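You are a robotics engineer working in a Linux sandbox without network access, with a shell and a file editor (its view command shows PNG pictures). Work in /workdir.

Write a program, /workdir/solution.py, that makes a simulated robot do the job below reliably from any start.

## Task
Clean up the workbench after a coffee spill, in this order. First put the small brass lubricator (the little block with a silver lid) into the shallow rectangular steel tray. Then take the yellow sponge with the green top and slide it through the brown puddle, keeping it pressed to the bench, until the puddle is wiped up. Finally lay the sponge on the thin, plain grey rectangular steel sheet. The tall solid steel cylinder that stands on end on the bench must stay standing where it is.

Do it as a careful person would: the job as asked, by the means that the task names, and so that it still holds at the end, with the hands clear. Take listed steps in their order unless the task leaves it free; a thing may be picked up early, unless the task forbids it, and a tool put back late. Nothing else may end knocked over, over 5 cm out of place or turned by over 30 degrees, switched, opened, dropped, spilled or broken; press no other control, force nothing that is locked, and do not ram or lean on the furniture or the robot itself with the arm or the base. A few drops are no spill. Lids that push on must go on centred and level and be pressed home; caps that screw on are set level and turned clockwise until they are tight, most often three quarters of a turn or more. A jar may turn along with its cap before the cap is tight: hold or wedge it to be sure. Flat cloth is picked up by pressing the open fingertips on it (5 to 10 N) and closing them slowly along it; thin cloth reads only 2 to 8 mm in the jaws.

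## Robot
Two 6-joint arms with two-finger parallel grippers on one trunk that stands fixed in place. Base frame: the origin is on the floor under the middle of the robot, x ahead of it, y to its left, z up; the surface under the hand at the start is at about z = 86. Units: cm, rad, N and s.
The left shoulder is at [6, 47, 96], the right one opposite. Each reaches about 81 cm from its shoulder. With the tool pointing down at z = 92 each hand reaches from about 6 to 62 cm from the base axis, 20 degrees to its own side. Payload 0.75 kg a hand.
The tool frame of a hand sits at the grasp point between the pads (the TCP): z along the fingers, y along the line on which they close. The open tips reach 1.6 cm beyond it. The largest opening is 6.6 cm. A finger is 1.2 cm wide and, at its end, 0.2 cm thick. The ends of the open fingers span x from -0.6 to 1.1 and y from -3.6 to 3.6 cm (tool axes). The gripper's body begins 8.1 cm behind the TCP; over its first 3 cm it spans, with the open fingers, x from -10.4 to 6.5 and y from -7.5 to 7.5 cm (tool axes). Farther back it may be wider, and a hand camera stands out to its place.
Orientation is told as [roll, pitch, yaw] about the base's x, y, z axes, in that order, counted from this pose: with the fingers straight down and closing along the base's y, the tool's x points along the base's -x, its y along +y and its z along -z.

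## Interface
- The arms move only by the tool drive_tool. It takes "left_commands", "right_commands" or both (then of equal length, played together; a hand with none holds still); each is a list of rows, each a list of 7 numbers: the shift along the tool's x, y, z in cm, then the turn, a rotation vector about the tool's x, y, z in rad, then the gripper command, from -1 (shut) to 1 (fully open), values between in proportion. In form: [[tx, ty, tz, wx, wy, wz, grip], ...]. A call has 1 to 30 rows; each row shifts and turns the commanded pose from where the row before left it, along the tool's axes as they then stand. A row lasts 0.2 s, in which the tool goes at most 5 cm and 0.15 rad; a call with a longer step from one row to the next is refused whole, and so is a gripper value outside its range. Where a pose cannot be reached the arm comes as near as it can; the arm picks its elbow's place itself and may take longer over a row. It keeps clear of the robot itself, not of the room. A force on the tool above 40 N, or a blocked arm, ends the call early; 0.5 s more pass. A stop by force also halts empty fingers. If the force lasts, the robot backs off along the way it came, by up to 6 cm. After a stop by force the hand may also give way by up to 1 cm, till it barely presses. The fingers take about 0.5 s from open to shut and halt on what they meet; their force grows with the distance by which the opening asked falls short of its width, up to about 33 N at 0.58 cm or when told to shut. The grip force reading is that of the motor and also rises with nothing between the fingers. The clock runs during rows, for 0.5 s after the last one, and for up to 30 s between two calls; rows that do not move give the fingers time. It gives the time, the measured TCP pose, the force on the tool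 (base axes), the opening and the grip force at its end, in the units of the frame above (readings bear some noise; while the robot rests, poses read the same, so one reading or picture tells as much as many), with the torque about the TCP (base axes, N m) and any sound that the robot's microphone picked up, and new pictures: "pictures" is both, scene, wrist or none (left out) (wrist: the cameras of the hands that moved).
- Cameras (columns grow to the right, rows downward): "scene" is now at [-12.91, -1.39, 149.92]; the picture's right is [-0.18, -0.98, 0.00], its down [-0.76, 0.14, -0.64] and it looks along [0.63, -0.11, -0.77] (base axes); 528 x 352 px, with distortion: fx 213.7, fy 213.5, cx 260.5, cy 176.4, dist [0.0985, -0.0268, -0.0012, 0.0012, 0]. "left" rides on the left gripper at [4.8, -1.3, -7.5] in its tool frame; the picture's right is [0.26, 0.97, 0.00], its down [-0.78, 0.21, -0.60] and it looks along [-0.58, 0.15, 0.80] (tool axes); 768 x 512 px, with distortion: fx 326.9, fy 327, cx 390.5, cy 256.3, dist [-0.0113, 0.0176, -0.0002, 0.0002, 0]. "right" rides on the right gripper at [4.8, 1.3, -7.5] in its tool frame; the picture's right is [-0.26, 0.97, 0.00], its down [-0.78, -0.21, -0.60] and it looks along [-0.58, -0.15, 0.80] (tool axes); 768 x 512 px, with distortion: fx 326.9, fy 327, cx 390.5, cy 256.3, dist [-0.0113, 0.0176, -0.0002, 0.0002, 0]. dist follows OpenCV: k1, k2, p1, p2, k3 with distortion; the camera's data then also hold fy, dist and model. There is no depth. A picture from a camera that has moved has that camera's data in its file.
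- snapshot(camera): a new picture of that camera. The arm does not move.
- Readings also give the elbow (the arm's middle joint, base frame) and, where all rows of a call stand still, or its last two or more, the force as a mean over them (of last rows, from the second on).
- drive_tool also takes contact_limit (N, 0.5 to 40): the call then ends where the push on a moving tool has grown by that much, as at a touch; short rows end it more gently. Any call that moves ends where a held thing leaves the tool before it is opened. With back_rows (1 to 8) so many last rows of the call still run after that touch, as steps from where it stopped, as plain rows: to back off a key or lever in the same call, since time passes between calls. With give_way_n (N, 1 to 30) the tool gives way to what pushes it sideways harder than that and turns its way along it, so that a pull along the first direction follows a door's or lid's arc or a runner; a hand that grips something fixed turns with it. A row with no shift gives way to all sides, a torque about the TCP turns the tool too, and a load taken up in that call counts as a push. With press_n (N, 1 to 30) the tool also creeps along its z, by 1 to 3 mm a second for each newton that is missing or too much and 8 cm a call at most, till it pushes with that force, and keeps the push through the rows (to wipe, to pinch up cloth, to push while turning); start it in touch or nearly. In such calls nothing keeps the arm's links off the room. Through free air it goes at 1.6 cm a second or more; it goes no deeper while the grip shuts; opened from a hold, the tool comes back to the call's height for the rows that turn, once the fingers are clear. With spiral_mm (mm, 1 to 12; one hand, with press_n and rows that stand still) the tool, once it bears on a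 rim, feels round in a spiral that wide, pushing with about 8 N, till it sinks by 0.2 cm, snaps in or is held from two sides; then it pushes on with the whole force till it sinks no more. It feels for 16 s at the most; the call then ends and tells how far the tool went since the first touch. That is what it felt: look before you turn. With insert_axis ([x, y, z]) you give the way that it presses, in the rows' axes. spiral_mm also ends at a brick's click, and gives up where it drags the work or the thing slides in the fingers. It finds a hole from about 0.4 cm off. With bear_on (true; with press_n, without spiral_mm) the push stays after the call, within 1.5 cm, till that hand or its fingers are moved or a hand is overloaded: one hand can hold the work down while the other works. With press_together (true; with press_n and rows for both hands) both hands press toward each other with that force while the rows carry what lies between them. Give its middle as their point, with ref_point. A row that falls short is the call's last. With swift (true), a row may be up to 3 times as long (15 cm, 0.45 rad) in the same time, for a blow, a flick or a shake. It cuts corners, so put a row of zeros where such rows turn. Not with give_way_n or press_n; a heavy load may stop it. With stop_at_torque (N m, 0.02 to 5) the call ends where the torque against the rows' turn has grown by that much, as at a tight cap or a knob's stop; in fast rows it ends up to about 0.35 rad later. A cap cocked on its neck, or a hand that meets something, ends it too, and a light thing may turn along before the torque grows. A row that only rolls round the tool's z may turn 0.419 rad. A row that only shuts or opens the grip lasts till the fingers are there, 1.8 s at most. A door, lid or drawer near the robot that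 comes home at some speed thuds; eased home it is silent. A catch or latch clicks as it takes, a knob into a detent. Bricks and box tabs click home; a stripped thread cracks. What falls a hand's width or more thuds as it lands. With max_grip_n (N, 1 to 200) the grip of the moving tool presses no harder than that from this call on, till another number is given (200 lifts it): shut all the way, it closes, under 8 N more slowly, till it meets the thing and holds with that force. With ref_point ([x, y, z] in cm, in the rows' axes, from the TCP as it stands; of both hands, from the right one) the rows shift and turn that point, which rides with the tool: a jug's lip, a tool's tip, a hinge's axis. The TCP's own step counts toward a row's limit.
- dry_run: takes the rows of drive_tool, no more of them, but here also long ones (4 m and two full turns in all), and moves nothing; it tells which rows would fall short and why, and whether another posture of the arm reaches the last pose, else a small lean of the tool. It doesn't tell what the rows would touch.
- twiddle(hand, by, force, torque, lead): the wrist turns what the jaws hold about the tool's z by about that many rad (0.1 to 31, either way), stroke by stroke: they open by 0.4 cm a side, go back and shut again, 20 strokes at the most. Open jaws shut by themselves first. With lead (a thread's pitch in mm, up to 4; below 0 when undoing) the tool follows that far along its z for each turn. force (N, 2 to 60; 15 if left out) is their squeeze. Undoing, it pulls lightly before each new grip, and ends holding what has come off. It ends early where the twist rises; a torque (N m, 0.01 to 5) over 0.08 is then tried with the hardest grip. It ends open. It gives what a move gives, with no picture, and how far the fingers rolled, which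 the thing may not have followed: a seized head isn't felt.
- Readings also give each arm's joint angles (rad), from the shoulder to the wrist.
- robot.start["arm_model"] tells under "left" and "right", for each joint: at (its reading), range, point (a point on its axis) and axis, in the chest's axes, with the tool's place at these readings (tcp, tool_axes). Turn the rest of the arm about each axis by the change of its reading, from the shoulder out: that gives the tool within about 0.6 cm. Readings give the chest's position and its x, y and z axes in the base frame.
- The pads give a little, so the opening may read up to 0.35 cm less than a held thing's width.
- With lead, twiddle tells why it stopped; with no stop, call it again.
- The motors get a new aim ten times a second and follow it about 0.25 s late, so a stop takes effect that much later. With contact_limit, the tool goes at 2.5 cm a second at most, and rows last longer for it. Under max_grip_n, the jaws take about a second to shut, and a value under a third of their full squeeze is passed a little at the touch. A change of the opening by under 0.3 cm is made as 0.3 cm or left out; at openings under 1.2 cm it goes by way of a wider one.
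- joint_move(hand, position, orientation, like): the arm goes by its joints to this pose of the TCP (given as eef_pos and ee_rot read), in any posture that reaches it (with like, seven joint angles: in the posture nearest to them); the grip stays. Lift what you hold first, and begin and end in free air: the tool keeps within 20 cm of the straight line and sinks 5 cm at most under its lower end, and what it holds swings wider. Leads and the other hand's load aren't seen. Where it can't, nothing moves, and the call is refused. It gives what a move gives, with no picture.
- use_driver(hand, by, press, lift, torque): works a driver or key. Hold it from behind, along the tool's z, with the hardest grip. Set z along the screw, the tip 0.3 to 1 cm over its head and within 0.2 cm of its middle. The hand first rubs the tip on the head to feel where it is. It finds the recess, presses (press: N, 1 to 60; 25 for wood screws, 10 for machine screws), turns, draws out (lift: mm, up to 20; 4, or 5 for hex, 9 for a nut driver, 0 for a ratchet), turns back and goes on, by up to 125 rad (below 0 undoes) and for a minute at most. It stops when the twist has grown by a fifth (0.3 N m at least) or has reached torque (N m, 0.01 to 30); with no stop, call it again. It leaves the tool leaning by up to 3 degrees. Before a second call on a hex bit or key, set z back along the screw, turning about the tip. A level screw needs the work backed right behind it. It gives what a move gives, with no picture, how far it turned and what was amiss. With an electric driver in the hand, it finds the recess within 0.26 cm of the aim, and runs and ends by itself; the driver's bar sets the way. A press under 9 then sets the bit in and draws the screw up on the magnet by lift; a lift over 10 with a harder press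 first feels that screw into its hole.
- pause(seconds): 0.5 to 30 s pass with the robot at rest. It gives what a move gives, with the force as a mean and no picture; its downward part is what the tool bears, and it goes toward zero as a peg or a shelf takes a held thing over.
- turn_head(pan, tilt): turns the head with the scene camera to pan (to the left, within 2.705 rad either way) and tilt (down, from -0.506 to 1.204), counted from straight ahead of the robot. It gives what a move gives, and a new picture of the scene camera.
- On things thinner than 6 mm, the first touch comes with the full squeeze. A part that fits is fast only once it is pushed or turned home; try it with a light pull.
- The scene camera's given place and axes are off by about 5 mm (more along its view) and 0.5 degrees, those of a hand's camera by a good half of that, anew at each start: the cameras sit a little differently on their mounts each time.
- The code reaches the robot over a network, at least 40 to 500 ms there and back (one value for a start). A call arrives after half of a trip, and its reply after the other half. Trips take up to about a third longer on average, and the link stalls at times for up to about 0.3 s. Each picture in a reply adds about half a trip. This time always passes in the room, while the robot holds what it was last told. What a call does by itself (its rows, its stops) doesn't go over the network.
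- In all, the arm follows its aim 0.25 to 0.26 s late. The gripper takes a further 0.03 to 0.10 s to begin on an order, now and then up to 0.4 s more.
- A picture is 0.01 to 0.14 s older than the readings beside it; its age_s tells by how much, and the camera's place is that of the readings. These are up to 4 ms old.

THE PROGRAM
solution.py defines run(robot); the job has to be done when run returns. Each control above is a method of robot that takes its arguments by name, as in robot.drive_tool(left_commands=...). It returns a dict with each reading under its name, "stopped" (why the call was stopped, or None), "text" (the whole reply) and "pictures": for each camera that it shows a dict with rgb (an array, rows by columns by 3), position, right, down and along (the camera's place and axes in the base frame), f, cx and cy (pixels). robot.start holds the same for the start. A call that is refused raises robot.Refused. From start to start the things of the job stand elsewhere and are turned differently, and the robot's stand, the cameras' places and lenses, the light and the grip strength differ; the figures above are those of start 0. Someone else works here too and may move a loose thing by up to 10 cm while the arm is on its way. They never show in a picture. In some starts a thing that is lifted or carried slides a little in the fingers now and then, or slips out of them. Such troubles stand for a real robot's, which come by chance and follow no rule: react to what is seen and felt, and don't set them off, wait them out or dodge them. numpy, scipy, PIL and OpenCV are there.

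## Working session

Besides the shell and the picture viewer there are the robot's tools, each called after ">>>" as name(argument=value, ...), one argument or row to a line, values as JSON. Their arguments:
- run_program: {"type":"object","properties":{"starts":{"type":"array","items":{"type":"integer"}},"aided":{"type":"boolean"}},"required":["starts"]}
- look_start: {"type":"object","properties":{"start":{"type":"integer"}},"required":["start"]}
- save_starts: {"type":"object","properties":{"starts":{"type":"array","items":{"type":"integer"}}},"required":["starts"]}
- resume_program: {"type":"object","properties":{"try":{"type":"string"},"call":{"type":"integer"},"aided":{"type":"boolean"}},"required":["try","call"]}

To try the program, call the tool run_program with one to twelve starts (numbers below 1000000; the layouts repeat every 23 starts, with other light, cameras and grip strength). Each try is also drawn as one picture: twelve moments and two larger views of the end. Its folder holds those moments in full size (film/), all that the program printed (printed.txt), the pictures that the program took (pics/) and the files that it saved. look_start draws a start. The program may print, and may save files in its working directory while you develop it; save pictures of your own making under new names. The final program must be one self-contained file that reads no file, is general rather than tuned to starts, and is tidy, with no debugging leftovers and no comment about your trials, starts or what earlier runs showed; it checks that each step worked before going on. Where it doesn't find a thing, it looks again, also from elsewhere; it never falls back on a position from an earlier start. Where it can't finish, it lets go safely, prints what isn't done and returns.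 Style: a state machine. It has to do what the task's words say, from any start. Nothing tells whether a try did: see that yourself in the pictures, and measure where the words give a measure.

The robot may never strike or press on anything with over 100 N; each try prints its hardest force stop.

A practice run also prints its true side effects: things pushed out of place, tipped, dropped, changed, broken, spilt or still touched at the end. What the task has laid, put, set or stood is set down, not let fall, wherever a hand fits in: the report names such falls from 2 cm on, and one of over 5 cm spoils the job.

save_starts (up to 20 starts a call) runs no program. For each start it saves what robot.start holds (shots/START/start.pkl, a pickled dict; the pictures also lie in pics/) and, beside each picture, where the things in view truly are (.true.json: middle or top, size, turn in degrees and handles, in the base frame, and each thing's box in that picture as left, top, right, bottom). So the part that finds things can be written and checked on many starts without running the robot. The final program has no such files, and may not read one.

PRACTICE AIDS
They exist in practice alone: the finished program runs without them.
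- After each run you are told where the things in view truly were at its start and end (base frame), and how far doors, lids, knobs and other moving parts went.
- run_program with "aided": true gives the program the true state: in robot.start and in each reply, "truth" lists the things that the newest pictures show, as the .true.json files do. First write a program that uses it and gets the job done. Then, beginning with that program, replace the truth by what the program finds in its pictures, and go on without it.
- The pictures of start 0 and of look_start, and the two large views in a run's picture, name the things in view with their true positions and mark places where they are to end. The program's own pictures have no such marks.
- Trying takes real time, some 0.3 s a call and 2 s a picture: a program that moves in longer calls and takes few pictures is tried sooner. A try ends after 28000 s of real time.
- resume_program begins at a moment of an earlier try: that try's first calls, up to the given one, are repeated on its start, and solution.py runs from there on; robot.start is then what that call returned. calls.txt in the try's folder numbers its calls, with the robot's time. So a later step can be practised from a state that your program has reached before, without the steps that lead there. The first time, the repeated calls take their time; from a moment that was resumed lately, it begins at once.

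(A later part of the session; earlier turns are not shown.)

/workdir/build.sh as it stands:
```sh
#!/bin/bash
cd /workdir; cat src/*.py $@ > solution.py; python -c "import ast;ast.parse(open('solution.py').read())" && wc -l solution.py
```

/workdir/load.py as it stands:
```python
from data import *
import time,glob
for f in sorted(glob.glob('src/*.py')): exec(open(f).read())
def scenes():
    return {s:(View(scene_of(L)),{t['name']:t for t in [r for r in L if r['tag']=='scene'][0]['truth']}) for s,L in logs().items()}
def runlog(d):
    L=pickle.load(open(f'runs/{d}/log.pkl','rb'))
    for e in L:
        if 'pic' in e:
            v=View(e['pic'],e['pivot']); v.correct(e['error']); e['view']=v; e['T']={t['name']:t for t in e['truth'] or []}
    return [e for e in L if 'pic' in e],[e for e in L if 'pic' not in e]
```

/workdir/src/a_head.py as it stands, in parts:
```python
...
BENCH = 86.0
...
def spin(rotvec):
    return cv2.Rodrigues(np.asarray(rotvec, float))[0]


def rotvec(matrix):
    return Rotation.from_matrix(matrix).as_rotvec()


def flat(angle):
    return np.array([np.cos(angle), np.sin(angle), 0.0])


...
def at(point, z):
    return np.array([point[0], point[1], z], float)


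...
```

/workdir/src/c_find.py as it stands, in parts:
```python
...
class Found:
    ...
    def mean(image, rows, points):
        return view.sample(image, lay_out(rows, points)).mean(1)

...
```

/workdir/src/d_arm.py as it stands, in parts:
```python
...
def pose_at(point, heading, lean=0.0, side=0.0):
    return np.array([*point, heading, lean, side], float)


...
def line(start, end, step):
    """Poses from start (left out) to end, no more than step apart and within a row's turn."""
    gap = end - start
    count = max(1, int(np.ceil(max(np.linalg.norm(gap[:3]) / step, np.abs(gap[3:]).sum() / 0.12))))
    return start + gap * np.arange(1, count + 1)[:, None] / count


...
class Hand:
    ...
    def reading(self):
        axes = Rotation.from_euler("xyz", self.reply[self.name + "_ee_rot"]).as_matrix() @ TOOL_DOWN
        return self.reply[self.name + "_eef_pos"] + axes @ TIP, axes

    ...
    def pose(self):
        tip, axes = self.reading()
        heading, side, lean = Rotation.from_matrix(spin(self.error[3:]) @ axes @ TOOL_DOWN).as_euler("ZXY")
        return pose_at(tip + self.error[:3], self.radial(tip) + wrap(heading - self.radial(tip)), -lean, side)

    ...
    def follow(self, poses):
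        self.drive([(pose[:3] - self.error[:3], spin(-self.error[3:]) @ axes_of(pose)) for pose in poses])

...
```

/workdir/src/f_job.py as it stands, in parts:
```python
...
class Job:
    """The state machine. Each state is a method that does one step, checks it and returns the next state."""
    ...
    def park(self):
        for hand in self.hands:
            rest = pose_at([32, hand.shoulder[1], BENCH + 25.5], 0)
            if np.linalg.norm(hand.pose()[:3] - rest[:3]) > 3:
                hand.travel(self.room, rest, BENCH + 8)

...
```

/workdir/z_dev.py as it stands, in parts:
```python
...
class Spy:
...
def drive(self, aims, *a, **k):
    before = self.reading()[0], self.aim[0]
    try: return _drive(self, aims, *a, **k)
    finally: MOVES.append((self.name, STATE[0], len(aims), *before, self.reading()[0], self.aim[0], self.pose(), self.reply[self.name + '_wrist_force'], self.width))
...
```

>>> run_program(
  starts=[0,54],
  aided=true,
)

```text
start 0: the program ran to its end; ended at 144 s after 160 calls; force stops 0; side effects: sponge was laid on the spill, not wiped over it; picture: runs/016_start0/film.png
truly, at the start (base frame, cm): brass lubricator middle [39.1, -15.4, 87.5], turned 62.0 degrees; steel parts tray middle [55.6, -27.6, 87.1], turned -18.0 degrees; sponge middle [38.0, 23.9, 87.6]; steel tender panel middle [54.1, 16.4, 86.1], turned -90.0 degrees; steel billet middle [34.6, -42.6, 93.0], turned -75.0 degrees; 15 mm spanner middle [52.0, -4.5, 86.4], turned -88.0 degrees; new change gear middle [65.0, -10.0, 86.6], turned -90.0 degrees; sanding block middle [55.5, 29.5, 87.5], turned -2.0 degrees; top tool chest drawer middle [41.6, -29.0, 66.5], slid to 0.0 (shut 0.0, open 37.5); mesh rig crank middle [61.0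, -44.1, 90.0], turned to 0.0 degrees (shut 0.0, open 360.0)
truly, at the end (base frame, cm): brass lubricator middle [39.1, -15.4, 87.5], turned 62.0 degrees; steel parts tray middle [55.6, -27.6, 87.1], turned -18.0 degrees; sponge middle [38.0, 23.9, 87.6]; steel tender panel middle [54.1, 16.4, 86.1], turned -90.0 degrees; steel billet middle [34.6, -42.6, 93.0], turned -75.0 degrees; sanding block middle [55.5, 29.5, 87.5], turned -2.0 degrees; gear with a started bush middle [63.0, 38.0, 87.0], turned -90.0 degrees; sooty clack valve middle [68.4, 21.2, 87.8], turned -60.0 degrees; oily eccentric middle [68.0, 12.0, 86.8], turned -40.0 degrees; hammer middle [51.5, 66.0, 87.6], turned -88.0 degrees; 15 mm spanner middle [52.0, -4.5, 86.4], turned -88.0 degrees; mesh rig crank middle [61.0, -44.1, 90.0], turned to 0.0 degrees (shut 0.0, open 360.0); cleaning fluid cap middle [75.0, 29.5, 96.6], turned -80.0 degrees; cleaning fluid bottle middle [75.0, 29.5, 91.5], turned -80.0 degrees; bath timer middle [75.8, 15.5, 91.2], turned to 0.0 degrees (shut 0.0, open 180.0)
truly, parts that move: top tool chest drawer slides from 0 (shut) to 375 (open) mm: 0 at the start, 0 to 0 on the way, 0 at the end; mesh rig crank turns from 0 (shut) to 360 (open) degrees: 0 at the start, 0 to 0 on the way, 0 at the end; bronze bush slides from 0 (shut) to 13 (open) mm: 0 at the start, 0 to 0 on the way, 0 at the end; spoke's cross strip turns from 0 (shut) to 360 (open) degrees: 0 at the start, 0 to 0 on the way, 0 at the end; bath timer turns from 0 (shut) to 180 (open) degrees: 0 at the start, 0 to 0 on the way, 0 at the end

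start 54: the program ran to its end; ended at 114 s after 160 calls; force stops 0; side effects: sponge was laid on the spill, not wiped over it; picture: runs/016_start54/film.png
truly, at the start (base frame, cm): brass lubricator middle [34.8, -4.4, 87.5], turned 23.0 degrees; steel parts tray middle [45.1, -29.0, 87.1], turned -127.0 degrees; sponge middle [41.9, 22.0, 87.6]; steel tender panel middle [55.0, 14.0, 86.1], turned -90.0 degrees; steel billet middle [58.9, -35.4, 93.0], turned 89.0 degrees; 15 mm spanner middle [52.0, -4.5, 86.4], turned -88.0 degrees; new change gear middle [65.0, -10.0, 86.6], turned -90.0 degrees; sanding block middle [55.5, 29.5, 87.5], turned -2.0 degrees; top tool chest drawer middle [41.6, -29.0, 66.5], slid to 0.0 (shut 0.0, open 37.5)
truly, at the end (base frame, cm): brass lubricator middle [34.8, -4.4, 87.5], turned 23.0 degrees; steel parts tray middle [45.1, -29.0, 87.1], turned -127.0 degrees; sponge middle [41.9, 22.0, 87.6]; steel tender panel middle [55.0, 14.0, 86.1], turned -90.0 degrees; steel billet middle [58.9, -35.4, 93.0], turned 89.0 degrees; sanding block middle [55.5, 29.5, 87.5], turned -2.0 degrees; gear with a started bush middle [63.0, 38.0, 87.0], turned -90.0 degrees; sooty clack valve middle [68.4, 21.2, 87.8], turned -60.0 degrees; oily eccentric middle [68.0, 12.0, 86.8], turned -40.0 degrees; 15 mm spanner middle [52.0, -4.5, 86.4], turned -88.0 degrees; bronze bush middle [63.0, 47.0, 88.2], slid to 0.0 (shut 0.0, open 1.3); gear with a started bush middle [63.0, 47.0, 87.0], turned -90.0 degrees; cleaning fluid cap middle [75.0, 29.5, 96.6], turned -80.0 degrees; cleaning fluid bottle middle [75.0, 29.5, 91.5], turned -80.0 degrees; bath timer middle [75.8, 15.5, 91.2], turned to 0.0 degrees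 (shut 0.0, open 180.0); hammer middle [51.5, 66.0, 87.6], turned -88.0 degrees
truly, parts that move: top tool chest drawer slides from 0 (shut) to 375 (open) mm: 0 at the start, 0 to 0 on the way, 0 at the end; bronze bush slides from 0 (shut) to 13 (open) mm: 0 at the start, 0 to 0 on the way, 0 at the end; spoke's cross strip turns from 0 (shut) to 360 (open) degrees: 0 at the start, 0 to 0 on the way, 0 at the end; mesh rig crank turns from 0 (shut) to 360 (open) degrees: 0 at the start, 0 to 0 on the way, 0 at the end; bath timer turns from 0 (shut) to 180 (open) degrees: 0 at the start, 0 to 0 on the way, 0 at the end
```

```bash
cd /workdir && python -c "import matplotlib; print(matplotlib.__version__)"; cat > t30.py <<'E'
from load import *
import sys
def fk(m,q):
    pts=np.array(m['point'],float); ax=np.array(m['axis'],float); tcp=np.array(m['tcp'],float); T=np.array(m['tool_axes'],float)
    for i in range(7):
        Rm=spin(ax[i]*(q[i]-m['at'][i])); p=pts[i].copy()
        pts[i+1:]=(pts[i+1:]-p)@Rm.T+p; ax[i+1:]=ax[i+1:]@Rm.T; tcp=Rm@(tcp-p)+p; T=T@Rm.T
    return pts,ax,tcp,T
K=[0,1,3,4,5,6]
for d in sys.argv[1:]:
    M,R=pickle.load(open(f'runs/{d}/fr.pkl','rb')); print(d); lastq=None
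    for r in R:
        if r['name']!='left': continue
        q=np.array(r['reply']['left_joint angles']); pts,ax,tcp,T=fk(M['left'],q)
        tip=r['read'][0]-[0,0,96.01]
        J=np.r_[np.cross(ax,tip-pts).T,ax.T][:,K]
        e=np.r_[r['aim'][0]-r['read'][0],rotvec(r['aim'][1]@r['read'][1].T)]
        lag=np.linalg.solve(J,e); r['lag']=lag
        if r['tag'] and (r['tag'] in sys.argv[0] or True) and d==sys.argv[1]:
            print(r['tag'][:3],r['read'][0],'dq',np.round((q-lastq)[K]*1000).astype(int),'lag',np.round(lag*1000).astype(int),'F',r['reply']['left_wrist_force'], r['seen'][:3] if 'seen' in r else '')
        lastq=q
    print('fk err',tcp+[0,0,96.01]-r['reply']['left_eef_pos'],q)
E
python t30.py 016_start0 | head -80
```

```text
016_start0
z [35.84 24.55 93.92] dq [ 0  0  4  4 -7 -2] lag [  3 -13   6 -14  -6   8] F [11.0, -8.5, 1.7] 
z [35.85 24.56 93.78] dq [  0   0   7   1 -11  -3] lag [  3  -9   4 -16  -3  10] F [9.4, -7.2, 3.8] 
z [35.85 24.56 93.7 ] dq [ 0  0  3  0 -5  0] lag [  3  -4   4 -16  -4   9] F [7.9, -6.9, 3.7] [38.08 24.49 89.17]
z [35.87 24.55 93.56] dq [ -2  -1   5   2 -11  -4] lag [  3  -1   4 -14  -3   8] F [6.4, -5.3, 5.2] 
z [35.86 24.53 93.48] dq [ 0  0  6  2 -7 -2] lag [  2   3   4 -14  -4   6] F [4.8, -4.2, 6.3] 
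z [35.88 24.63 93.36] dq [-2  0  5  2 -5 -5] lag [  5   6   6 -16  -9  12] F [5.0, -3.9, 5.6] [38.11 24.47 89.17]
z [35.85 24.66 93.17] dq [  0   1   7   1 -10   0] lag [  6  10   3 -16  -7  10] F [4.5, -3.5, 5.4] 
z [35.94 24.61 93.13] dq [ 0  0  3  2 -9 -5] lag [  5  14   5 -15  -5  12] F [1.8, -1.6, 7.0] 
z [35.88 24.68 92.85] dq [  0   2   7   2 -11   0] lag [  6  16   2 -14  -6   9] F [2.7, -2.3, 6.6] [38.14 24.52 89.17]
z [35.91 24.65 92.66] dq [ 0  5  2  0 -5  0] lag [  7  15   5 -17  -9  11] F [1.6, -1.1, 7.1] 
z [35.84 24.67 92.57] dq [ 0  0  4  0 -2 -2] lag [  6  11  -2 -19   0  15] F [-2.6, 0.8, 1.0] 
z [35.76 24.73 92.53] dq [0 0 0 0 7 0] lag [  7   6  -6 -21   3  17] F [-3.2, 2.1, -1.3] 
z [35.57 24.81 92.48] dq [ 0  0 -2  0  9  0] lag [  7   3 -12 -22   2  17] F [-6.0, 3.6, -6.5] [38.13 24.52 89.17]
z [35.5  24.84 92.54] dq [ 0  0 -4  0 12  2] lag [  6  -1 -13 -21   2  19] F [-5.0, 2.8, -6.7] 
z [35.49 24.87 92.61] dq [-2  0 -3 -2  7  2] lag [  6  -6 -13 -20   1  18] F [-4.2, 1.9, -8.1] 
z [35.5  24.84 92.78] dq [ 0 -1 -7  0  9  0] lag [  7  -8 -13 -22   2  22] F [-3.1, 1.5, -8.4] [38.08 24.52 89.17]
z [35.5  24.85 92.85] dq [ 0  0 -4 -2  5  3] lag [  7 -12 -15 -23   5  21] F [-2.4, 1.1, -9.9] 
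z [35.47 24.88 93.  ] dq [ 0  0 -3 -1 11  0] lag [  6 -15 -14 -20   3  20] F [-0.5, -0.1, -9.9] 
z [35.47 24.88 93.24] dq [ 0 -6 -5 -2  9  2] lag [  6 -14 -16 -20   5  18] F [0.1, -0.4, -9.3] [38.05 24.47 89.17]
z [35.5  24.88 93.45] dq [ 0 -1 -6 -2  7  7] lag [  6 -15 -15 -19   5  14] F [-1.0, 1.4, -11.2] 
z [35.55 24.88 93.68] dq [ 0 -2 -7  0  7  0] lag [  7 -17 -14 -19   6  15] F [0.3, 1.0, -10.5] 
z [35.54 24.84 94.03] dq [ 0 -3 -7 -2 12  0] lag [  6 -16 -12 -18   2  14] F [-0.8, -0.1, -10.9] [38.08 24.41 89.17]
z [35.56 24.86 94.24] dq [ 0 -4 -5  0  8  2] lag [  7 -16 -13 -19   3  15] F [-1.3, -0.5, -9.3] 
z [35.58 24.83 94.47] dq [ 0 -2 -5 -1  7  1] lag [  6 -16 -13 -19   5  15] F [-0.1, 0.1, -10.9] 
z [35.59 24.82 94.68] dq [ 0 -1 -5  0  7  2] lag [  6 -19 -12 -19   4  16] F [-0.6, 0.6, -10.7] [38.04 24.4  89.17]
z [35.62 24.82 94.91] dq [ 0 -2 -7 -2  9  2] lag [  7 -19 -12 -19   4  16] F [-0.3, 0.2, -9.7] 
z [35.64 24.82 95.01] dq [ 0 -4  0  0  2  2] lag [  7 -13  -7 -17  -2  11] F [4.4, -1.9, -2.9] 
z [35.79 24.73 95.1 ] dq [ 0  0  0  0 -9  0] lag [  7  -9  -1 -16  -3  11] F [6.9, -4.2, 0.7] 
z [35.89 24.66 95.09] dq [  0   0   1   0 -10   0] lag [  6  -5   2 -15  -2   8] F [9.0, -6.3, 3.9] [38.01 24.41 89.17]
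z [35.91 24.7  94.94] dq [ 0  0  6  0 -7  0] lag [  8  -4   3 -16  -5   9] F [9.4, -4.6, 4.5] 
z [35.89 24.69 94.84] dq [ 0  0  5  0 -9  0] lag [  7   1   3 -15  -4   6] F [7.8, -4.2, 5.6] 
z [35.92 24.68 94.71] dq [ 0  0  5  2 -9 -4] lag [  6   3   4 -14  -5   7] F [5.6, -3.3, 5.5] [38.04 24.44 89.17]
z [35.94 24.66 94.63] dq [ 0  0  4  0 -7  0] lag [  7   7   5 -14  -5   7] F [4.2, -3.4, 6.0] 
z [35.94 24.66 94.52] dq [ 0  0  5  1 -8 -2] lag [  7  11   4 -15  -5   8] F [2.5, -1.5, 7.8] 
z [35.98 24.65 94.41] dq [ 0  2  3  0 -7 -1] lag [  7  13   7 -16  -7   8] F [2.4, -1.4, 7.5] [38.08 24.47 89.17]
z [35.96 24.63 94.16] dq [ 0  2  6  2 -9 -2] lag [  6  14   6 -16  -6   8] F [1.5, -1.4, 7.6] 
z [35.99 24.63 93.93] dq [ 0  5  5  2 -9 -2] lag [  7  12   9 -15  -9   9] F [2.8, -0.7, 7.8] 
z [35.99 24.62 93.61] dq [ 0  4  5  0 -9 -3] lag [  6  11   7 -15  -7   9] F [2.7, -2.2, 7.3] [38.11 24.5  89.17]
acr [36.01 24.7  93.54] dq [-1  1  2  5 -1 -9] lag [  1  12   4 -13  -4   6] F [2.4, -1.8, 6.7] 
acr [36.15 24.92 93.49] dq [-11   0   2   4   0 -12] lag [  2  12   2 -16  -2   7] F [-2.3, -0.5, 3.7] 
acr [36.24 25.08 93.46] dq [-5  2  0  3  0 -9] lag [  1  13   0 -16  -1   8] F [-0.4, -1.9, 4.3] [38.14 24.52 89.17]
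acr [36.38 25.29 93.44] dq [ -9   0   0   4   0 -11] lag [  1  14  -2 -17  -1   9] F [-3.3, 0.1, 2.3] 
acr [36.54 25.47 93.35] dq [-7  2  0  5  0 -8] lag [  0  12  -3 -15   1   6] F [-4.5, 1.6, 0.8] 
acr [36.64 25.67 93.33] dq [-7  0  0  2  1 -9] lag [ -1  14  -5 -15   2   5] F [-5.5, 1.9, 0.2] [38.17 24.52 89.17]
acr [36.76 25.85 93.31] dq [ -7   1   0   3   0 -10] lag [ -1  14  -7 -16   3   7] F [-5.5, 2.4, 0.6] 
acr [36.95 26.12 93.25] dq [-12   2   0   5   0 -14] lag [  2  13  -7 -17   2  10] F [-5.3, 0.9, 1.0] 
acr [37.1  26.34 93.17] dq [-7  4  0  4  2 -9] lag [  2  12  -8 -16   2   9] F [-7.5, 3.0, -2.2] [38.15 24.55 89.26]
acr [37.22 26.58 93.17] dq [-10   0  -2   5   2 -12] lag [  3  13 -10 -17   2  12] F [-8.6, 3.1, -1.0] 
acr [37.22 26.53 93.19] dq [ 1  0  0 -2  0  3] lag [ 10  11  -7 -22   0  19] F [-4.0, 3.4, 0.3] 
acr [37.04 26.3  93.17] dq [ 9  0  0 -2  0 11] lag [  9  10  -6 -20  -2  16] F [-1.7, 3.7, -0.1] 
acr [36.9  26.08 93.17] dq [ 9  0  0 -3  0 10] lag [  9   9  -4 -23  -2  19] F [-1.5, 2.7, 2.5] [38.28 24.49 89.17]
acr [36.72 25.84 93.13] dq [ 9  0  0 -3  0 11] lag [  7   7  -4 -22  -2  16] F [0.7, 1.6, 3.4] 
acr [36.58 25.64 93.14] dq [ 8  0  0 -6  0 12] lag [  7   6  -2 -20  -4  12] F [-0.2, 1.2, 1.6] 
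acr [36.45 25.48 93.11] dq [ 7  0  0 -3  0  8] lag [  8   4   0 -20  -6  13] F [2.3, 0.0, 2.5] [38.11 24.56 89.25]
acr [36.28 25.24 93.1 ] dq [ 9  0  0 -4 -2 11] lag [  7   3   1 -20  -6  14] F [4.3, 0.1, 3.0] 
acr [36.17 25.04 93.08] dq [ 7  0  2 -3 -2 10] lag [  7   1   2 -21  -5  15] F [4.3, -1.0, 3.9] 
acr [36.06 24.85 93.07] dq [ 9  0  0 -4 -1 11] lag [  8   0   3 -21  -5  16] F [7.4, -2.6, 3.9] [38.09 24.54 89.25]
acr [35.93 24.68 93.06] dq [ 7  0  1 -3 -2  9] lag [  9  -1   4 -22  -5  18] F [6.8, -1.6, 3.9] 
acr [35.76 24.51 93.02] dq [ 8  0  0 -5 -2 10] lag [  8  -1   2 -19  -3  15] F [5.2, -2.2, 2.3] 
acr [35.56 24.3  92.97] dq [ 9  0  2 -4  0 12] lag [  8  -3   4 -19  -6  13] F [9.2, -3.9, 3.4] [38.11 24.49 89.17]
acr [35.35 24.08 92.94] dq [11  0  0 -5  0 13] lag [  6  -3   3 -18  -6  11] F [8.1, -3.1, 3.4] 
acr [35.18 23.89 92.91] dq [ 7  0  0 -4 -2 10] lag [  6  -3   2 -18  -4  11] F [9.7, -3.5, 3.3] 
acr [35.06 23.72 92.9 ] dq [ 7  0  2 -3 -1  9] lag [  7  -4   3 -19  -4  13] F [8.9, -3.8, 2.7] [38.03 24.51 89.17]
acr [34.84 23.51 92.88] dq [10  0  0 -5  0 12] lag [  6  -3   1 -18  -3  11] F [9.8, -6.3, 1.1] 
acr [34.83 23.53 92.86] dq [ 0  0  2  0  0 -2] lag [ -3  -4   1 -14  -4   3] F [5.2, -4.5, -0.2] 
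acr [35.02 23.75 92.86] dq [ -9   0   0   3   0 -10] lag [ -1  -3   0 -15  -2   4] F [3.2, -3.8, -0.2] 
acr [35.15 23.95 92.86] dq [-8  0  0  4  0 -9] lag [ -2  -2  -2 -14  -2   4] F [-0.1, -2.0, -1.0] [38.05 24.51 89.17]
acr [35.33 24.15 92.88] dq [ -7   0   0   3   0 -12] lag [ -2  -1  -2 -12  -1   2] F [-0.8, 0.0, -2.8] 
acr [35.51 24.37 92.88] dq [-11  -2   0   5   0 -12] lag [ -1   1  -4 -12   2   3] F [-1.9, -1.4, -1.9] 
acr [35.68 24.58 92.9 ] dq [ -9   0   0   4   0 -11] lag [  0   2  -5 -13   3   5] F [-2.7, -0.5, -2.3] [38.06 24.52 89.17]
acr [35.85 24.76 92.93] dq [ -8   0   0   3   0 -12] lag [  0   2  -4 -13   2   4] F [-3.6, 1.1, -1.5] 
acr [35.97 24.99 92.93] dq [-9  0  0  6  1 -9] lag [  0   4  -6 -13   2   5] F [-3.8, 0.8, -2.9] 
acr [36.11 25.17 92.93] dq [ -7   0  -2   3   2 -10] lag [  1   4  -6 -17   1   9] F [-4.7, 1.5, -3.1] [38.14 24.52 89.17]
acr [36.27 25.37 92.96] dq [ -9   0   0   5   2 -13] lag [  1   6  -8 -17   3   9] F [-6.9, 2.7, -2.2] 
acr [36.46 25.62 92.97] dq [-10   0   0   4   0 -12] lag [  3   6  -8 -18   2  11] F [-7.4, 2.7, -2.7] 
acr [36.59 25.83 93.01] dq [ -9   2  -2   3   2 -10] lag [  3   8  -8 -18   1  11] F [-8.1, 2.4, -3.6] [38.19 24.52 89.17]
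alo [36.7  25.75 93.03] dq [ 0  1 -3  0  1  0] lag [  5  12 -13 -19   2  13] F [-12.1, 6.3, -4.3] 
alo [36.9  25.65 92.95] dq [ 0 11 -9  0  0  0] lag [  7  11 -14 -20   3  17] F [-10.8, 6.3, -3.7] 
alo [37.08 25.52 93.01] dq [ 0  3 -7  0  0  0] lag [  8  14 -16 -21   4  17] F [-11.6, 7.6, -3.2] [38.15 24.53 89.17]Traceback (most recent call last):
  File "<string>", line 1, in <module>
    import matplotlib; print(matplotlib.__version__)
    ^^^^^^^^^^^^^^^^^
ModuleNotFoundError: No module named 'matplotlib'
```

```bash
cd /workdir && cat > e_fr2.py <<'E'

def fk(m,q):
    pts=np.array(m['point'],float); ax=np.array(m['axis'],float); tcp=np.array(m['tcp'],float)
    for i in range(7):
        Rm=spin(ax[i]*(q[i]-m['at'][i])); p=pts[i].copy()
        pts[i+1:]=(pts[i+1:]-p)@Rm.T+p; ax[i+1:]=ax[i+1:]@Rm.T
    return pts+robot_chest,ax
robot_chest = np.array([0, 0, 96.0]); K = [0, 1, 3, 4, 5, 6]
def run(robot):
    robot = Spy(robot); job = Job(robot); out = open('exp.txt', 'w'); R = []
    def jac(h):
        pts, ax = fk(robot.start['arm_model'][h.name], h.reply[h.name + '_joint angles'])
        return np.r_[np.cross(ax, h.reading()[0] - pts).T, ax.T][:, K]
    try:
        job.park()
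        for h in job.hands:
            for reach, lean, head in ((30, .3, 0), (38, .3, 0), (38, .3, 1.2), (46, .3, 0), (54, .3, 0), (62, .55, 0)):
                ang = -0.75 * np.sign(h.shoulder[1])
                p = pose_at(at(h.shoulder + reach * flat(ang), BENCH + 19), ang + head, lean)
                h.follow(line(h.pose(), p, 3.5)); rec = []
                for sign in (-1, 1, -1, 1):
                    J = jac(h); d = J @ (sign * np.array([30, -60, -40, 25, 25, 25]) / 1000)
                    a = h.aim
                    h.drive([(a[0] + d[:3] * s, spin(d[3:] * s) @ a[1]) for s in (.25, .5, .75, 1)], rest=3)
                    J = jac(h); r = h.reading()
                    lag = np.linalg.solve(J, np.r_[h.aim[0] - r[0], rotvec(h.aim[1] @ r[1].T)])
                    F = np.array(h.reply[h.name + '_wrist_force']); M = np.array(h.reply[h.name + '_torque']) + np.cross(np.array(h.reply[h.name + '_eef_pos']) - r[0], F) / 100
                    rec.append((lag * 1000, -J.T @ np.r_[F / 100, M]))
                rec = np.array(rec); half = (rec[1] + rec[3] - rec[0] - rec[2]) / 4; mid = rec.mean(0)
                print(h.name[0], reach, head, 'f', np.round(np.abs(half[0]), 1), 'c', np.round(mid[0]), 'tau', np.abs(half[1]), 'mid', np.round(mid[1], 1), file=out, flush=True)
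                R.append((h.name, reach, h.reply[h.name + '_joint angles'], rec))
            job.park()
    except Exception: traceback.print_exc()
    pickle.dump(R, open('fr.pkl', 'wb'))
E
./build.sh z_dev.py e_fr2.py
```

```text
1247 solution.py
```

>>> run_program(
  starts=[0,54,58],
)

```text
start 0: the program ran to its end; ended at 142 s after 64 calls; force stops 0; side effects: sponge was laid on the spill, not wiped over it; picture: runs/017_start0/film.png
truly, at the start (base frame, cm): brass lubricator middle [39.1, -15.4, 87.5], turned 62.0 degrees; steel parts tray middle [55.6, -27.6, 87.1], turned -18.0 degrees; sponge middle [38.0, 23.9, 87.6]; steel tender panel middle [54.1, 16.4, 86.1], turned -90.0 degrees; steel billet middle [34.6, -42.6, 93.0], turned -75.0 degrees; 15 mm spanner middle [52.0, -4.5, 86.4], turned -88.0 degrees; new change gear middle [65.0, -10.0, 86.6], turned -90.0 degrees; sanding block middle [55.5, 29.5, 87.5], turned -2.0 degrees; top tool chest drawer middle [41.6, -29.0, 66.5], slid to 0.0 (shut 0.0, open 37.5); mesh rig crank middle [61.0, -44.1, 90.0], turned to 0.0 degrees (shut 0.0, open 360.0)
truly, at the end (base frame, cm): brass lubricator middle [39.1, -15.4, 87.5], turned 62.0 degrees; steel parts tray middle [55.6, -27.6, 87.1], turned -18.0 degrees; sponge middle [38.0, 23.9, 87.6]; steel tender panel middle [54.1, 16.4, 86.1], turned -90.0 degrees; steel billet middle [34.6, -42.6, 93.0], turned -75.0 degrees; hammer middle [51.5, 66.0, 87.6], turned -88.0 degrees; mesh rig crank middle [61.0, -44.1, 90.0], turned to 0.0 degrees (shut 0.0, open 360.0); sanding block middle [55.5, 29.5, 87.5], turned -2.0 degrees; bronze bush middle [63.0, 47.0, 88.2], slid to 0.0 (shut 0.0, open 1.3); gear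 with a started bush middle [63.0, 47.0, 87.0], turned -90.0 degrees; bronze bush middle [63.0, 38.0, 88.2], slid to 0.0 (shut 0.0, open 1.3); gear with a started bush middle [63.0, 38.0, 87.0], turned -90.0 degrees; spoke's cross strip middle [63.0, 59.0, 86.4], turned to 0.0 degrees (shut 0.0, open 360.0); spoke with an unset rivet middle [63.0, 59.0, 86.5], turned -85.0 degrees; drilled steel strake middle [55.2, 75.8, 86.4], turned -88.0 degrees
truly, parts that move: top tool chest drawer slides from 0 (shut) to 375 (open) mm: 0 at the start, 0 to 0 on the way, 0 at the end; mesh rig crank turns from 0 (shut) to 360 (open) degrees: 0 at the start, 0 to 0 on the way, 0 at the end; bronze bush slides from 0 (shut) to 13 (open) mm: 0 at the start, 0 to 0 on the way, 0 at the end; spoke's cross strip turns from 0 (shut) to 360 (open) degrees: 0 at the start, 0 to 0 on the way, 0 at the end; bath timer turns from 0 (shut) to 180 (open) degrees: 0 at the start, 0 to 0 on the way, 0 at the end; bath lid turns from 0 (shut) to 105 (open) degrees: -0 at the start, -0 to -0 on the way, -0 at the end; pump ram slides from 0 (shut) to 32 (open) mm: 0 at the start, 0 to 0 on the way, 0 at the end

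start 54: the program ran to its end; ended at 131 s after 64 calls; force stops 0; side effects: sponge was laid on the spill, not wiped over it; picture: runs/017_start54/film.png
truly, at the start (base frame, cm): brass lubricator middle [34.8, -4.4, 87.5], turned 23.0 degrees; steel parts tray middle [45.1, -29.0, 87.1], turned -127.0 degrees; sponge middle [41.9, 22.0, 87.6]; steel tender panel middle [55.0, 14.0, 86.1], turned -90.0 degrees; steel billet middle [58.9, -35.4, 93.0], turned 89.0 degrees; 15 mm spanner middle [52.0, -4.5, 86.4], turned -88.0 degrees; new change gear middle [65.0, -10.0, 86.6], turned -90.0 degrees; sanding block middle [55.5, 29.5, 87.5], turned -2.0 degrees; top tool chest drawer middle [41.6, -29.0, 66.5], slid to 0.0 (shut 0.0, open 37.5)
truly, at the end (base frame, cm): brass lubricator middle [34.8, -4.4, 87.5], turned 23.0 degrees; steel parts tray middle [45.1, -29.0, 87.1], turned -127.0 degrees; sponge middle [41.9, 22.0, 87.6]; steel tender panel middle [55.0, 14.0, 86.1], turned -90.0 degrees; steel billet middle [58.9, -35.4, 93.0], turned 89.0 degrees; hammer middle [51.5, 66.0, 87.6], turned -88.0 degrees; mesh rig crank middle [61.0, -44.1, 90.0], turned to 0.0 degrees (shut 0.0, open 360.0); sanding block middle [55.5, 29.5, 87.5], turned -2.0 degrees; bronze bush middle [63.0, 47.0, 88.2], slid to 0.0 (shut 0.0, open 1.3); gear with a started bush middle [63.0, 47.0, 87.0], turned -90.0 degrees; bronze bush middle [63.0, 38.0, 88.2], slid to 0.0 (shut 0.0, open 1.3); gear with a started bush middle [63.0, 38.0, 87.0], turned -90.0 degrees; spoke's cross strip middle [63.0, 59.0, 86.4], turned to 0.0 degrees (shut 0.0, open 360.0); spoke with an unset rivet middle [63.0, 59.0, 86.5], turned -85.0 degrees
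truly, parts that move: top tool chest drawer slides from 0 (shut) to 375 (open) mm: 0 at the start, 0 to 0 on the way, 0 at the end; bronze bush slides from 0 (shut) to 13 (open) mm: 0 at the start, 0 to 0 on the way, 0 at the end; spoke's cross strip turns from 0 (shut) to 360 (open) degrees: 0 at the start, 0 to 0 on the way, 0 at the end; mesh rig crank turns from 0 (shut) to 360 (open) degrees: 0 at the start, 0 to 0 on the way, 0 at the end; bath timer turns from 0 (shut) to 180 (open) degrees: 0 at the start, 0 to 0 on the way, 0 at the end; bath lid turns from 0 (shut) to 105 (open) degrees: -0 at the start, -0 to -0 on the way, -0 at the end; pump ram slides from 0 (shut) to 32 (open) mm: 0 at the start, 0 to 0 on the way, 0 at the end

start 58: the program ran to its end; ended at 139 s after 64 calls; force stops 0; side effects: sponge was laid on the spill, not wiped over it; picture: runs/017_start58/film.png
truly, at the start (base frame, cm): brass lubricator middle [31.5, -2.4, 87.5], turned 71.0 degrees; steel parts tray middle [58.9, -30.0, 87.1], turned -117.0 degrees; sponge middle [28.3, 30.8, 87.6]; steel tender panel middle [53.5, 13.8, 86.1], turned 3.0 degrees; steel billet middle [35.9, -47.9, 93.0], turned -72.0 degrees; sanding block middle [55.5, 29.5, 87.5], turned -2.0 degrees; 15 mm spanner middle [52.0, -4.5, 86.4], turned -88.0 degrees; oily eccentric middle [68.0, 12.0, 86.8], turned -40.0 degrees; sooty clack valve middle [68.4, 21.2, 87.8], turned -60.0 degrees; bronze bush middle [63.0, 38.0, 88.2], slid to 0.0 (shut 0.0, open 1.3); gear with a started bush middle [63.0, 38.0, 87.0], turned -90.0 degrees; new change gear middle [65.0, -10.0, 86.6], turned -90.0 degrees
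truly, at the end (base frame, cm): brass lubricator middle [31.5, -2.4, 87.5], turned 71.0 degrees; steel parts tray middle [58.9, -30.0, 87.1], turned -117.0 degrees; sponge middle [28.3, 30.8, 87.6]; steel tender panel middle [53.5, 13.8, 86.1], turned 3.0 degrees; steel billet middle [35.9, -47.9, 93.0], turned -72.0 degrees; hammer middle [51.5, 66.0, 87.6], turned -88.0 degrees; mesh rig crank middle [61.0, -44.1, 90.0], turned to 0.0 degrees (shut 0.0, open 360.0); sanding block middle [55.5, 29.5, 87.5], turned -2.0 degrees; bronze bush middle [63.0, 47.0, 88.2], slid to 0.0 (shut 0.0, open 1.3); gear with a started bush middle [63.0, 47.0, 87.0], turned -90.0 degrees; bronze bush middle [63.0, 38.0, 88.2], slid to 0.0 (shut 0.0, open 1.3); gear with a started bush middle [63.0, 38.0, 87.0], turned -90.0 degrees; spoke's cross strip middle [63.0, 59.0, 86.4], turned to 0.0 degrees (shut 0.0, open 360.0); spoke with an unset rivet middle [63.0, 59.0, 86.5], turned -85.0 degrees
truly, parts that move: bronze bush slides from 0 (shut) to 13 (open) mm: 0 at the start, 0 to 0 on the way, 0 at the end; spoke's cross strip turns from 0 (shut) to 360 (open) degrees: 0 at the start, 0 to 0 on the way, 0 at the end; mesh rig crank turns from 0 (shut) to 360 (open) degrees: 0 at the start, 0 to 0 on the way, 0 at the end; bath timer turns from 0 (shut) to 180 (open) degrees: 0 at the start, 0 to 0 on the way, 0 at the end; bath lid turns from 0 (shut) to 105 (open) degrees: -0 at the start, -0 to -0 on the way, -0 at the end; top tool chest drawer slides from 0 (shut) to 375 (open) mm: 0 at the start, 0 to 0 on the way, 0 at the end; pump ram slides from 0 (shut) to 32 (open) mm: 0 at the start, 0 to 0 on the way, 0 at the end
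```

```bash
cd /workdir; for s in 0 54 58; do cat runs/017_start$s/exp.txt; echo; done
```

```text
l 30 0 f [ 1.2 13.6  4.9  2.9  1.5  1.1] c [  7.   5.  -7. -11.   2.   7.] tau [0.11 2.12 2.35 0.14 0.04 0.03] mid [ 0.1 -0.4 -0.   0.   0.2  0. ]
l 38 0 f [ 2.  12.4  7.1  3.7  0.7  0.3] c [  7.  -1.  -6. -10.   3.   7.] tau [0.29 2.33 2.01 0.23 0.14 0.06] mid [ 0.1 -0.7 -0.2  0.   0.2  0. ]
l 38 1.2 f [ 3.  16.4  5.8  3.6  0.1  1.6] c [ 5. -1. -2. -8. -1.  3.] tau [0.39 2.42 2.36 0.11 0.   0.06] mid [-0.2 -0.5 -0.1 -0.1  0.2  0. ]
l 46 0 f [ 2.1 16.   8.1  4.6  0.3  0.6] c [  6.  -0. -10. -10.   4.   6.] tau [0.51 2.87 2.22 0.32 0.31 0.06] mid [-0.3 -0.   0.5 -0.1  0.2  0. ]
l 54 0 f [ 3.3 20.3  5.1  2.8  0.3  2.8] c [  5. -11.   0.  -8.  -2.   3.] tau [0.35 2.82 1.54 0.24 0.08 0.04] mid [-0.   0.3  1.2 -0.   0.8 -0. ]
l 62 0 f [ 1.2 21.9  1.5  3.3  3.1  0.2] c [  3. -12.  -6.  -9.  -0.   1.] tau [0.18 0.06 2.82 0.07 2.95 0.01] mid [ 0.3 -1.  -0.7  0.1 -0.2 -0. ]
r 30 0 f [ 3.4 15.   5.3  2.8  1.5  0.2] c [ 4.  2. -2. -4. -0.  5.] tau [0.15 2.   1.79 0.17 0.41 0.04] mid [ 0.1 -0.3  0.1  0.1  0.2  0. ]
r 38 0 f [ 3.2 17.9  5.8  1.9  2.8  0.7] c [ 1. -1. -4. -2. -2.  3.] tau [0.42 2.22 1.26 0.26 0.46 0.03] mid [-0.  -0.8 -0.8  0.1 -0.1  0. ]
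r 38 1.2 f [ 2.4 17.1  3.8  2.3  1.   0.8] c [ 2. -4. -1. -3. -3.  1.] tau [0.49 1.93 0.62 0.45 0.71 0.04] mid [-0.  -0.4  0.1 -0.   0.3  0. ]
r 46 0 f [ 4.3 19.4  4.7  2.6  1.6  1. ] c [-0. -9.  2. -3. -5. -0.] tau [0.25 2.96 2.06 0.21 0.12 0.07] mid [ 0.2 -0.5  0.   0.1  0.3 -0. ]
r 54 0 f [ 3.  24.9  0.1  2.5  0.7  1.4] c [  0. -14.   6.  -3.  -6.   1.] tau [0.58 2.79 1.16 0.26 0.47 0.04] mid [-0.  -0.4  0.3  0.   0.5  0. ]
r 62 0 f [ 4.6 25.9  4.4  0.6  3.4  3.2] c [ -0. -22.  22.  -2. -15.  -3.] tau [0.35 4.03 2.68 0.14 0.61 0.03] mid [ 0.3 -0.6 -0.1  0.   0.2 -0. ]

l 30 0 f [ 1.6 12.5  6.   2.1  3.   0.3] c [ 1.  3. -3. -7.  0. -0.] tau [0.36 1.84 1.72 0.3  0.3  0.06] mid [ 0.  -0.4  0.1 -0.   0.3 -0. ]
l 38 0 f [ 2.7 16.3  4.1  2.4  1.6  1.9] c [ 5. -1. -2. -7. -2.  4.] tau [0.01 2.07 1.17 0.1  0.51 0.05] mid [ 0.1 -0.4 -0.3  0.   0.   0. ]
l 38 1.2 f [ 1.4 16.2  5.6  2.4  1.4  2.9] c [ 2.  0. -1. -8. -1.  0.] tau [0.03 1.86 0.74 0.05 0.72 0.04] mid [-0.2 -0.6  0.2 -0.1  0.3 -0. ]
l 46 0 f [ 3.1 19.3  4.8  2.6  1.1  0.4] c [ 3. -6.  1. -9. -5.  3.] tau [0.35 2.79 1.77 0.27 0.22 0.07] mid [ 0.1 -0.6 -0.1  0.   0.2 -0. ]
l 54 0 f [ 1.7 19.5  7.6  3.   4.9  2. ] c [  3. -14.   6.  -8.  -7.   2.] tau [0.52 2.74 1.12 0.24 0.51 0.04] mid [-0.3 -0.6 -0.3 -0.1  0.   0. ]
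l 62 0 f [ 2.1 25.3  2.3  3.   0.4  3.4] c [  1. -19.  14.  -7. -16.  -2.] tau [0.42 3.06 1.05 0.2  0.61 0.04] mid [ 0.  -0.9 -0.7 -0.  -0.2 -0. ]
r 30 0 f [ 0.4 12.3  6.3  2.8  0.7  1. ] c [ 1.  4. -6. -4.  2.  3.] tau [0.06 1.68 1.22 0.13 0.33 0.05] mid [ 0.1 -0.4 -0.1  0.   0.2 -0. ]
r 38 0 f [ 2.7 15.9  5.2  1.5  0.5  2.3] c [ 2. -0. -3. -3. -0.  1.] tau [0.37 2.2  1.59 0.23 0.25 0.04] mid [-0.1 -0.6 -0.1  0.   0.2 -0. ]
r 38 1.2 f [ 1.7 18.8  3.1  2.7  0.1  1.5] c [ 4. -3. -1. -5. -1.  6.] tau [0.18 2.21 1.2  0.44 0.64 0.02] mid [ 0.  -0.3  0.3 -0.   0.3 -0. ]
r 46 0 f [ 1.5 17.4  5.6  3.2  2.1  0. ] c [ 2. -7. -0. -4. -0.  4.] tau [0.22 2.06 0.59 0.16 0.6  0.05] mid [ 0.1 -0.8 -0.5  0.   0.  -0. ]
r 54 0 f [ 2.6 21.2  3.3  1.1  0.2  2.8] c [  2. -14.   7.  -4.  -7.   4.] tau [0.42 2.66 1.04 0.23 0.53 0.05] mid [ 0.  -1.2 -1.  -0.  -0.3 -0. ]
r 62 0 f [ 1.4 26.5  3.4  4.5  2.1  0.7] c [  1. -17.   7.  -3.  -7.   1.] tau [0.22 2.83 0.77 0.14 0.7  0.05] mid [ 0.2 -1.3 -0.9  0.1 -0.2 -0. ]

l 30 0 f [ 3.7 11.   7.1  0.4  2.7  2. ] c [ 1.  4. -3. -5.  0.  2.] tau [0.06 1.79 1.83 0.18 0.05 0.07] mid [-0.1 -0.2  0.2 -0.   0.2 -0. ]
l 38 0 f [ 2.5 14.4  6.6  1.9  1.9  1.5] c [ 1. -1. -3. -4. -0.  4.] tau [0.13 2.49 2.03 0.17 0.05 0.04] mid [ 0.1 -0.5 -0.1  0.1  0.2  0. ]
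l 38 1.2 f [ 1.8 16.2  5.7  3.1  1.9  5.1] c [-0. -1. -2. -2. -0.  1.] tau [0.18 2.36 1.94 0.15 0.2  0.03] mid [ 0.1 -0.5 -0.2  0.   0.2  0. ]
l 46 0 f [ 2.2 18.4  5.   5.8  0.9  0.5] c [ 1. -5. -4. -3.  1.  1.] tau [0.21 2.8  2.41 0.21 0.29 0.06] mid [-0.1 -0.7 -0.3 -0.   0.1  0. ]
l 54 0 f [ 1.6 19.8  5.9  5.4  2.3  0.1] c [ 2. -9. -2. -5.  0. -0.] tau [0.26 3.21 2.33 0.2  0.43 0.06] mid [-0.1 -0.5 -0.  -0.   0.2  0. ]
l 62 0 f [ 2.  21.5  0.4  3.8  0.7  0.9] c [  1. -15.   1.  -3.  -3.  -1.] tau [0.85 3.21 1.98 0.39 0.3  0.09] mid [-0.1 -0.2  0.7 -0.   0.8  0. ]
r 30 0 f [ 3.4 13.5  6.9  3.   2.2  2.2] c [ 3.  3. -4. -9.  1.  4.] tau [0.3  1.9  1.42 0.32 0.42 0.06] mid [ 0.  -0.3  0.2 -0.   0.2 -0. ]
r 38 0 f [ 2.2 18.3  4.   2.5  1.8  1.2] c [ 2. -4. -0. -8. -4.  3.] tau [0.09 2.28 1.63 0.12 0.29 0.04] mid [-0.1 -0.5  0.3 -0.1  0.4 -0. ]
r 38 1.2 f [ 2.6 17.7  5.6  3.9  2.5  2. ] c [ 4. -5. -1. -5. -3.  4.] tau [0.46 2.48 1.62 0.65 0.57 0.01] mid [ 0.2 -0.6 -0.1  0.2  0.3 -0. ]
r 46 0 f [ 2.2 20.1  4.8  4.4  2.1  0.5] c [ 1. -7. -3. -4. -1.  1.] tau [0.35 3.16 2.25 0.22 0.03 0.05] mid [-0.1 -0.4  0.2 -0.   0.3 -0. ]
r 54 0 f [ 3.4 22.4  2.8  1.8  1.2  2.6] c [  2. -17.   5.  -6.  -4.  -1.] tau [0.45 2.78 1.09 0.25 0.54 0.03] mid [ 0.1 -1.2 -0.7  0.   0.1 -0. ]
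r 62 0 f [ 3.8 25.5  1.9  0.5  1.3  5.2] c [  2. -18.   5.  -6.  -6.  -0.] tau [0.22 2.73 0.83 0.18 0.6  0.05] mid [ 0.1 -2.2 -2.1  0.  -1.  -0. ]
```

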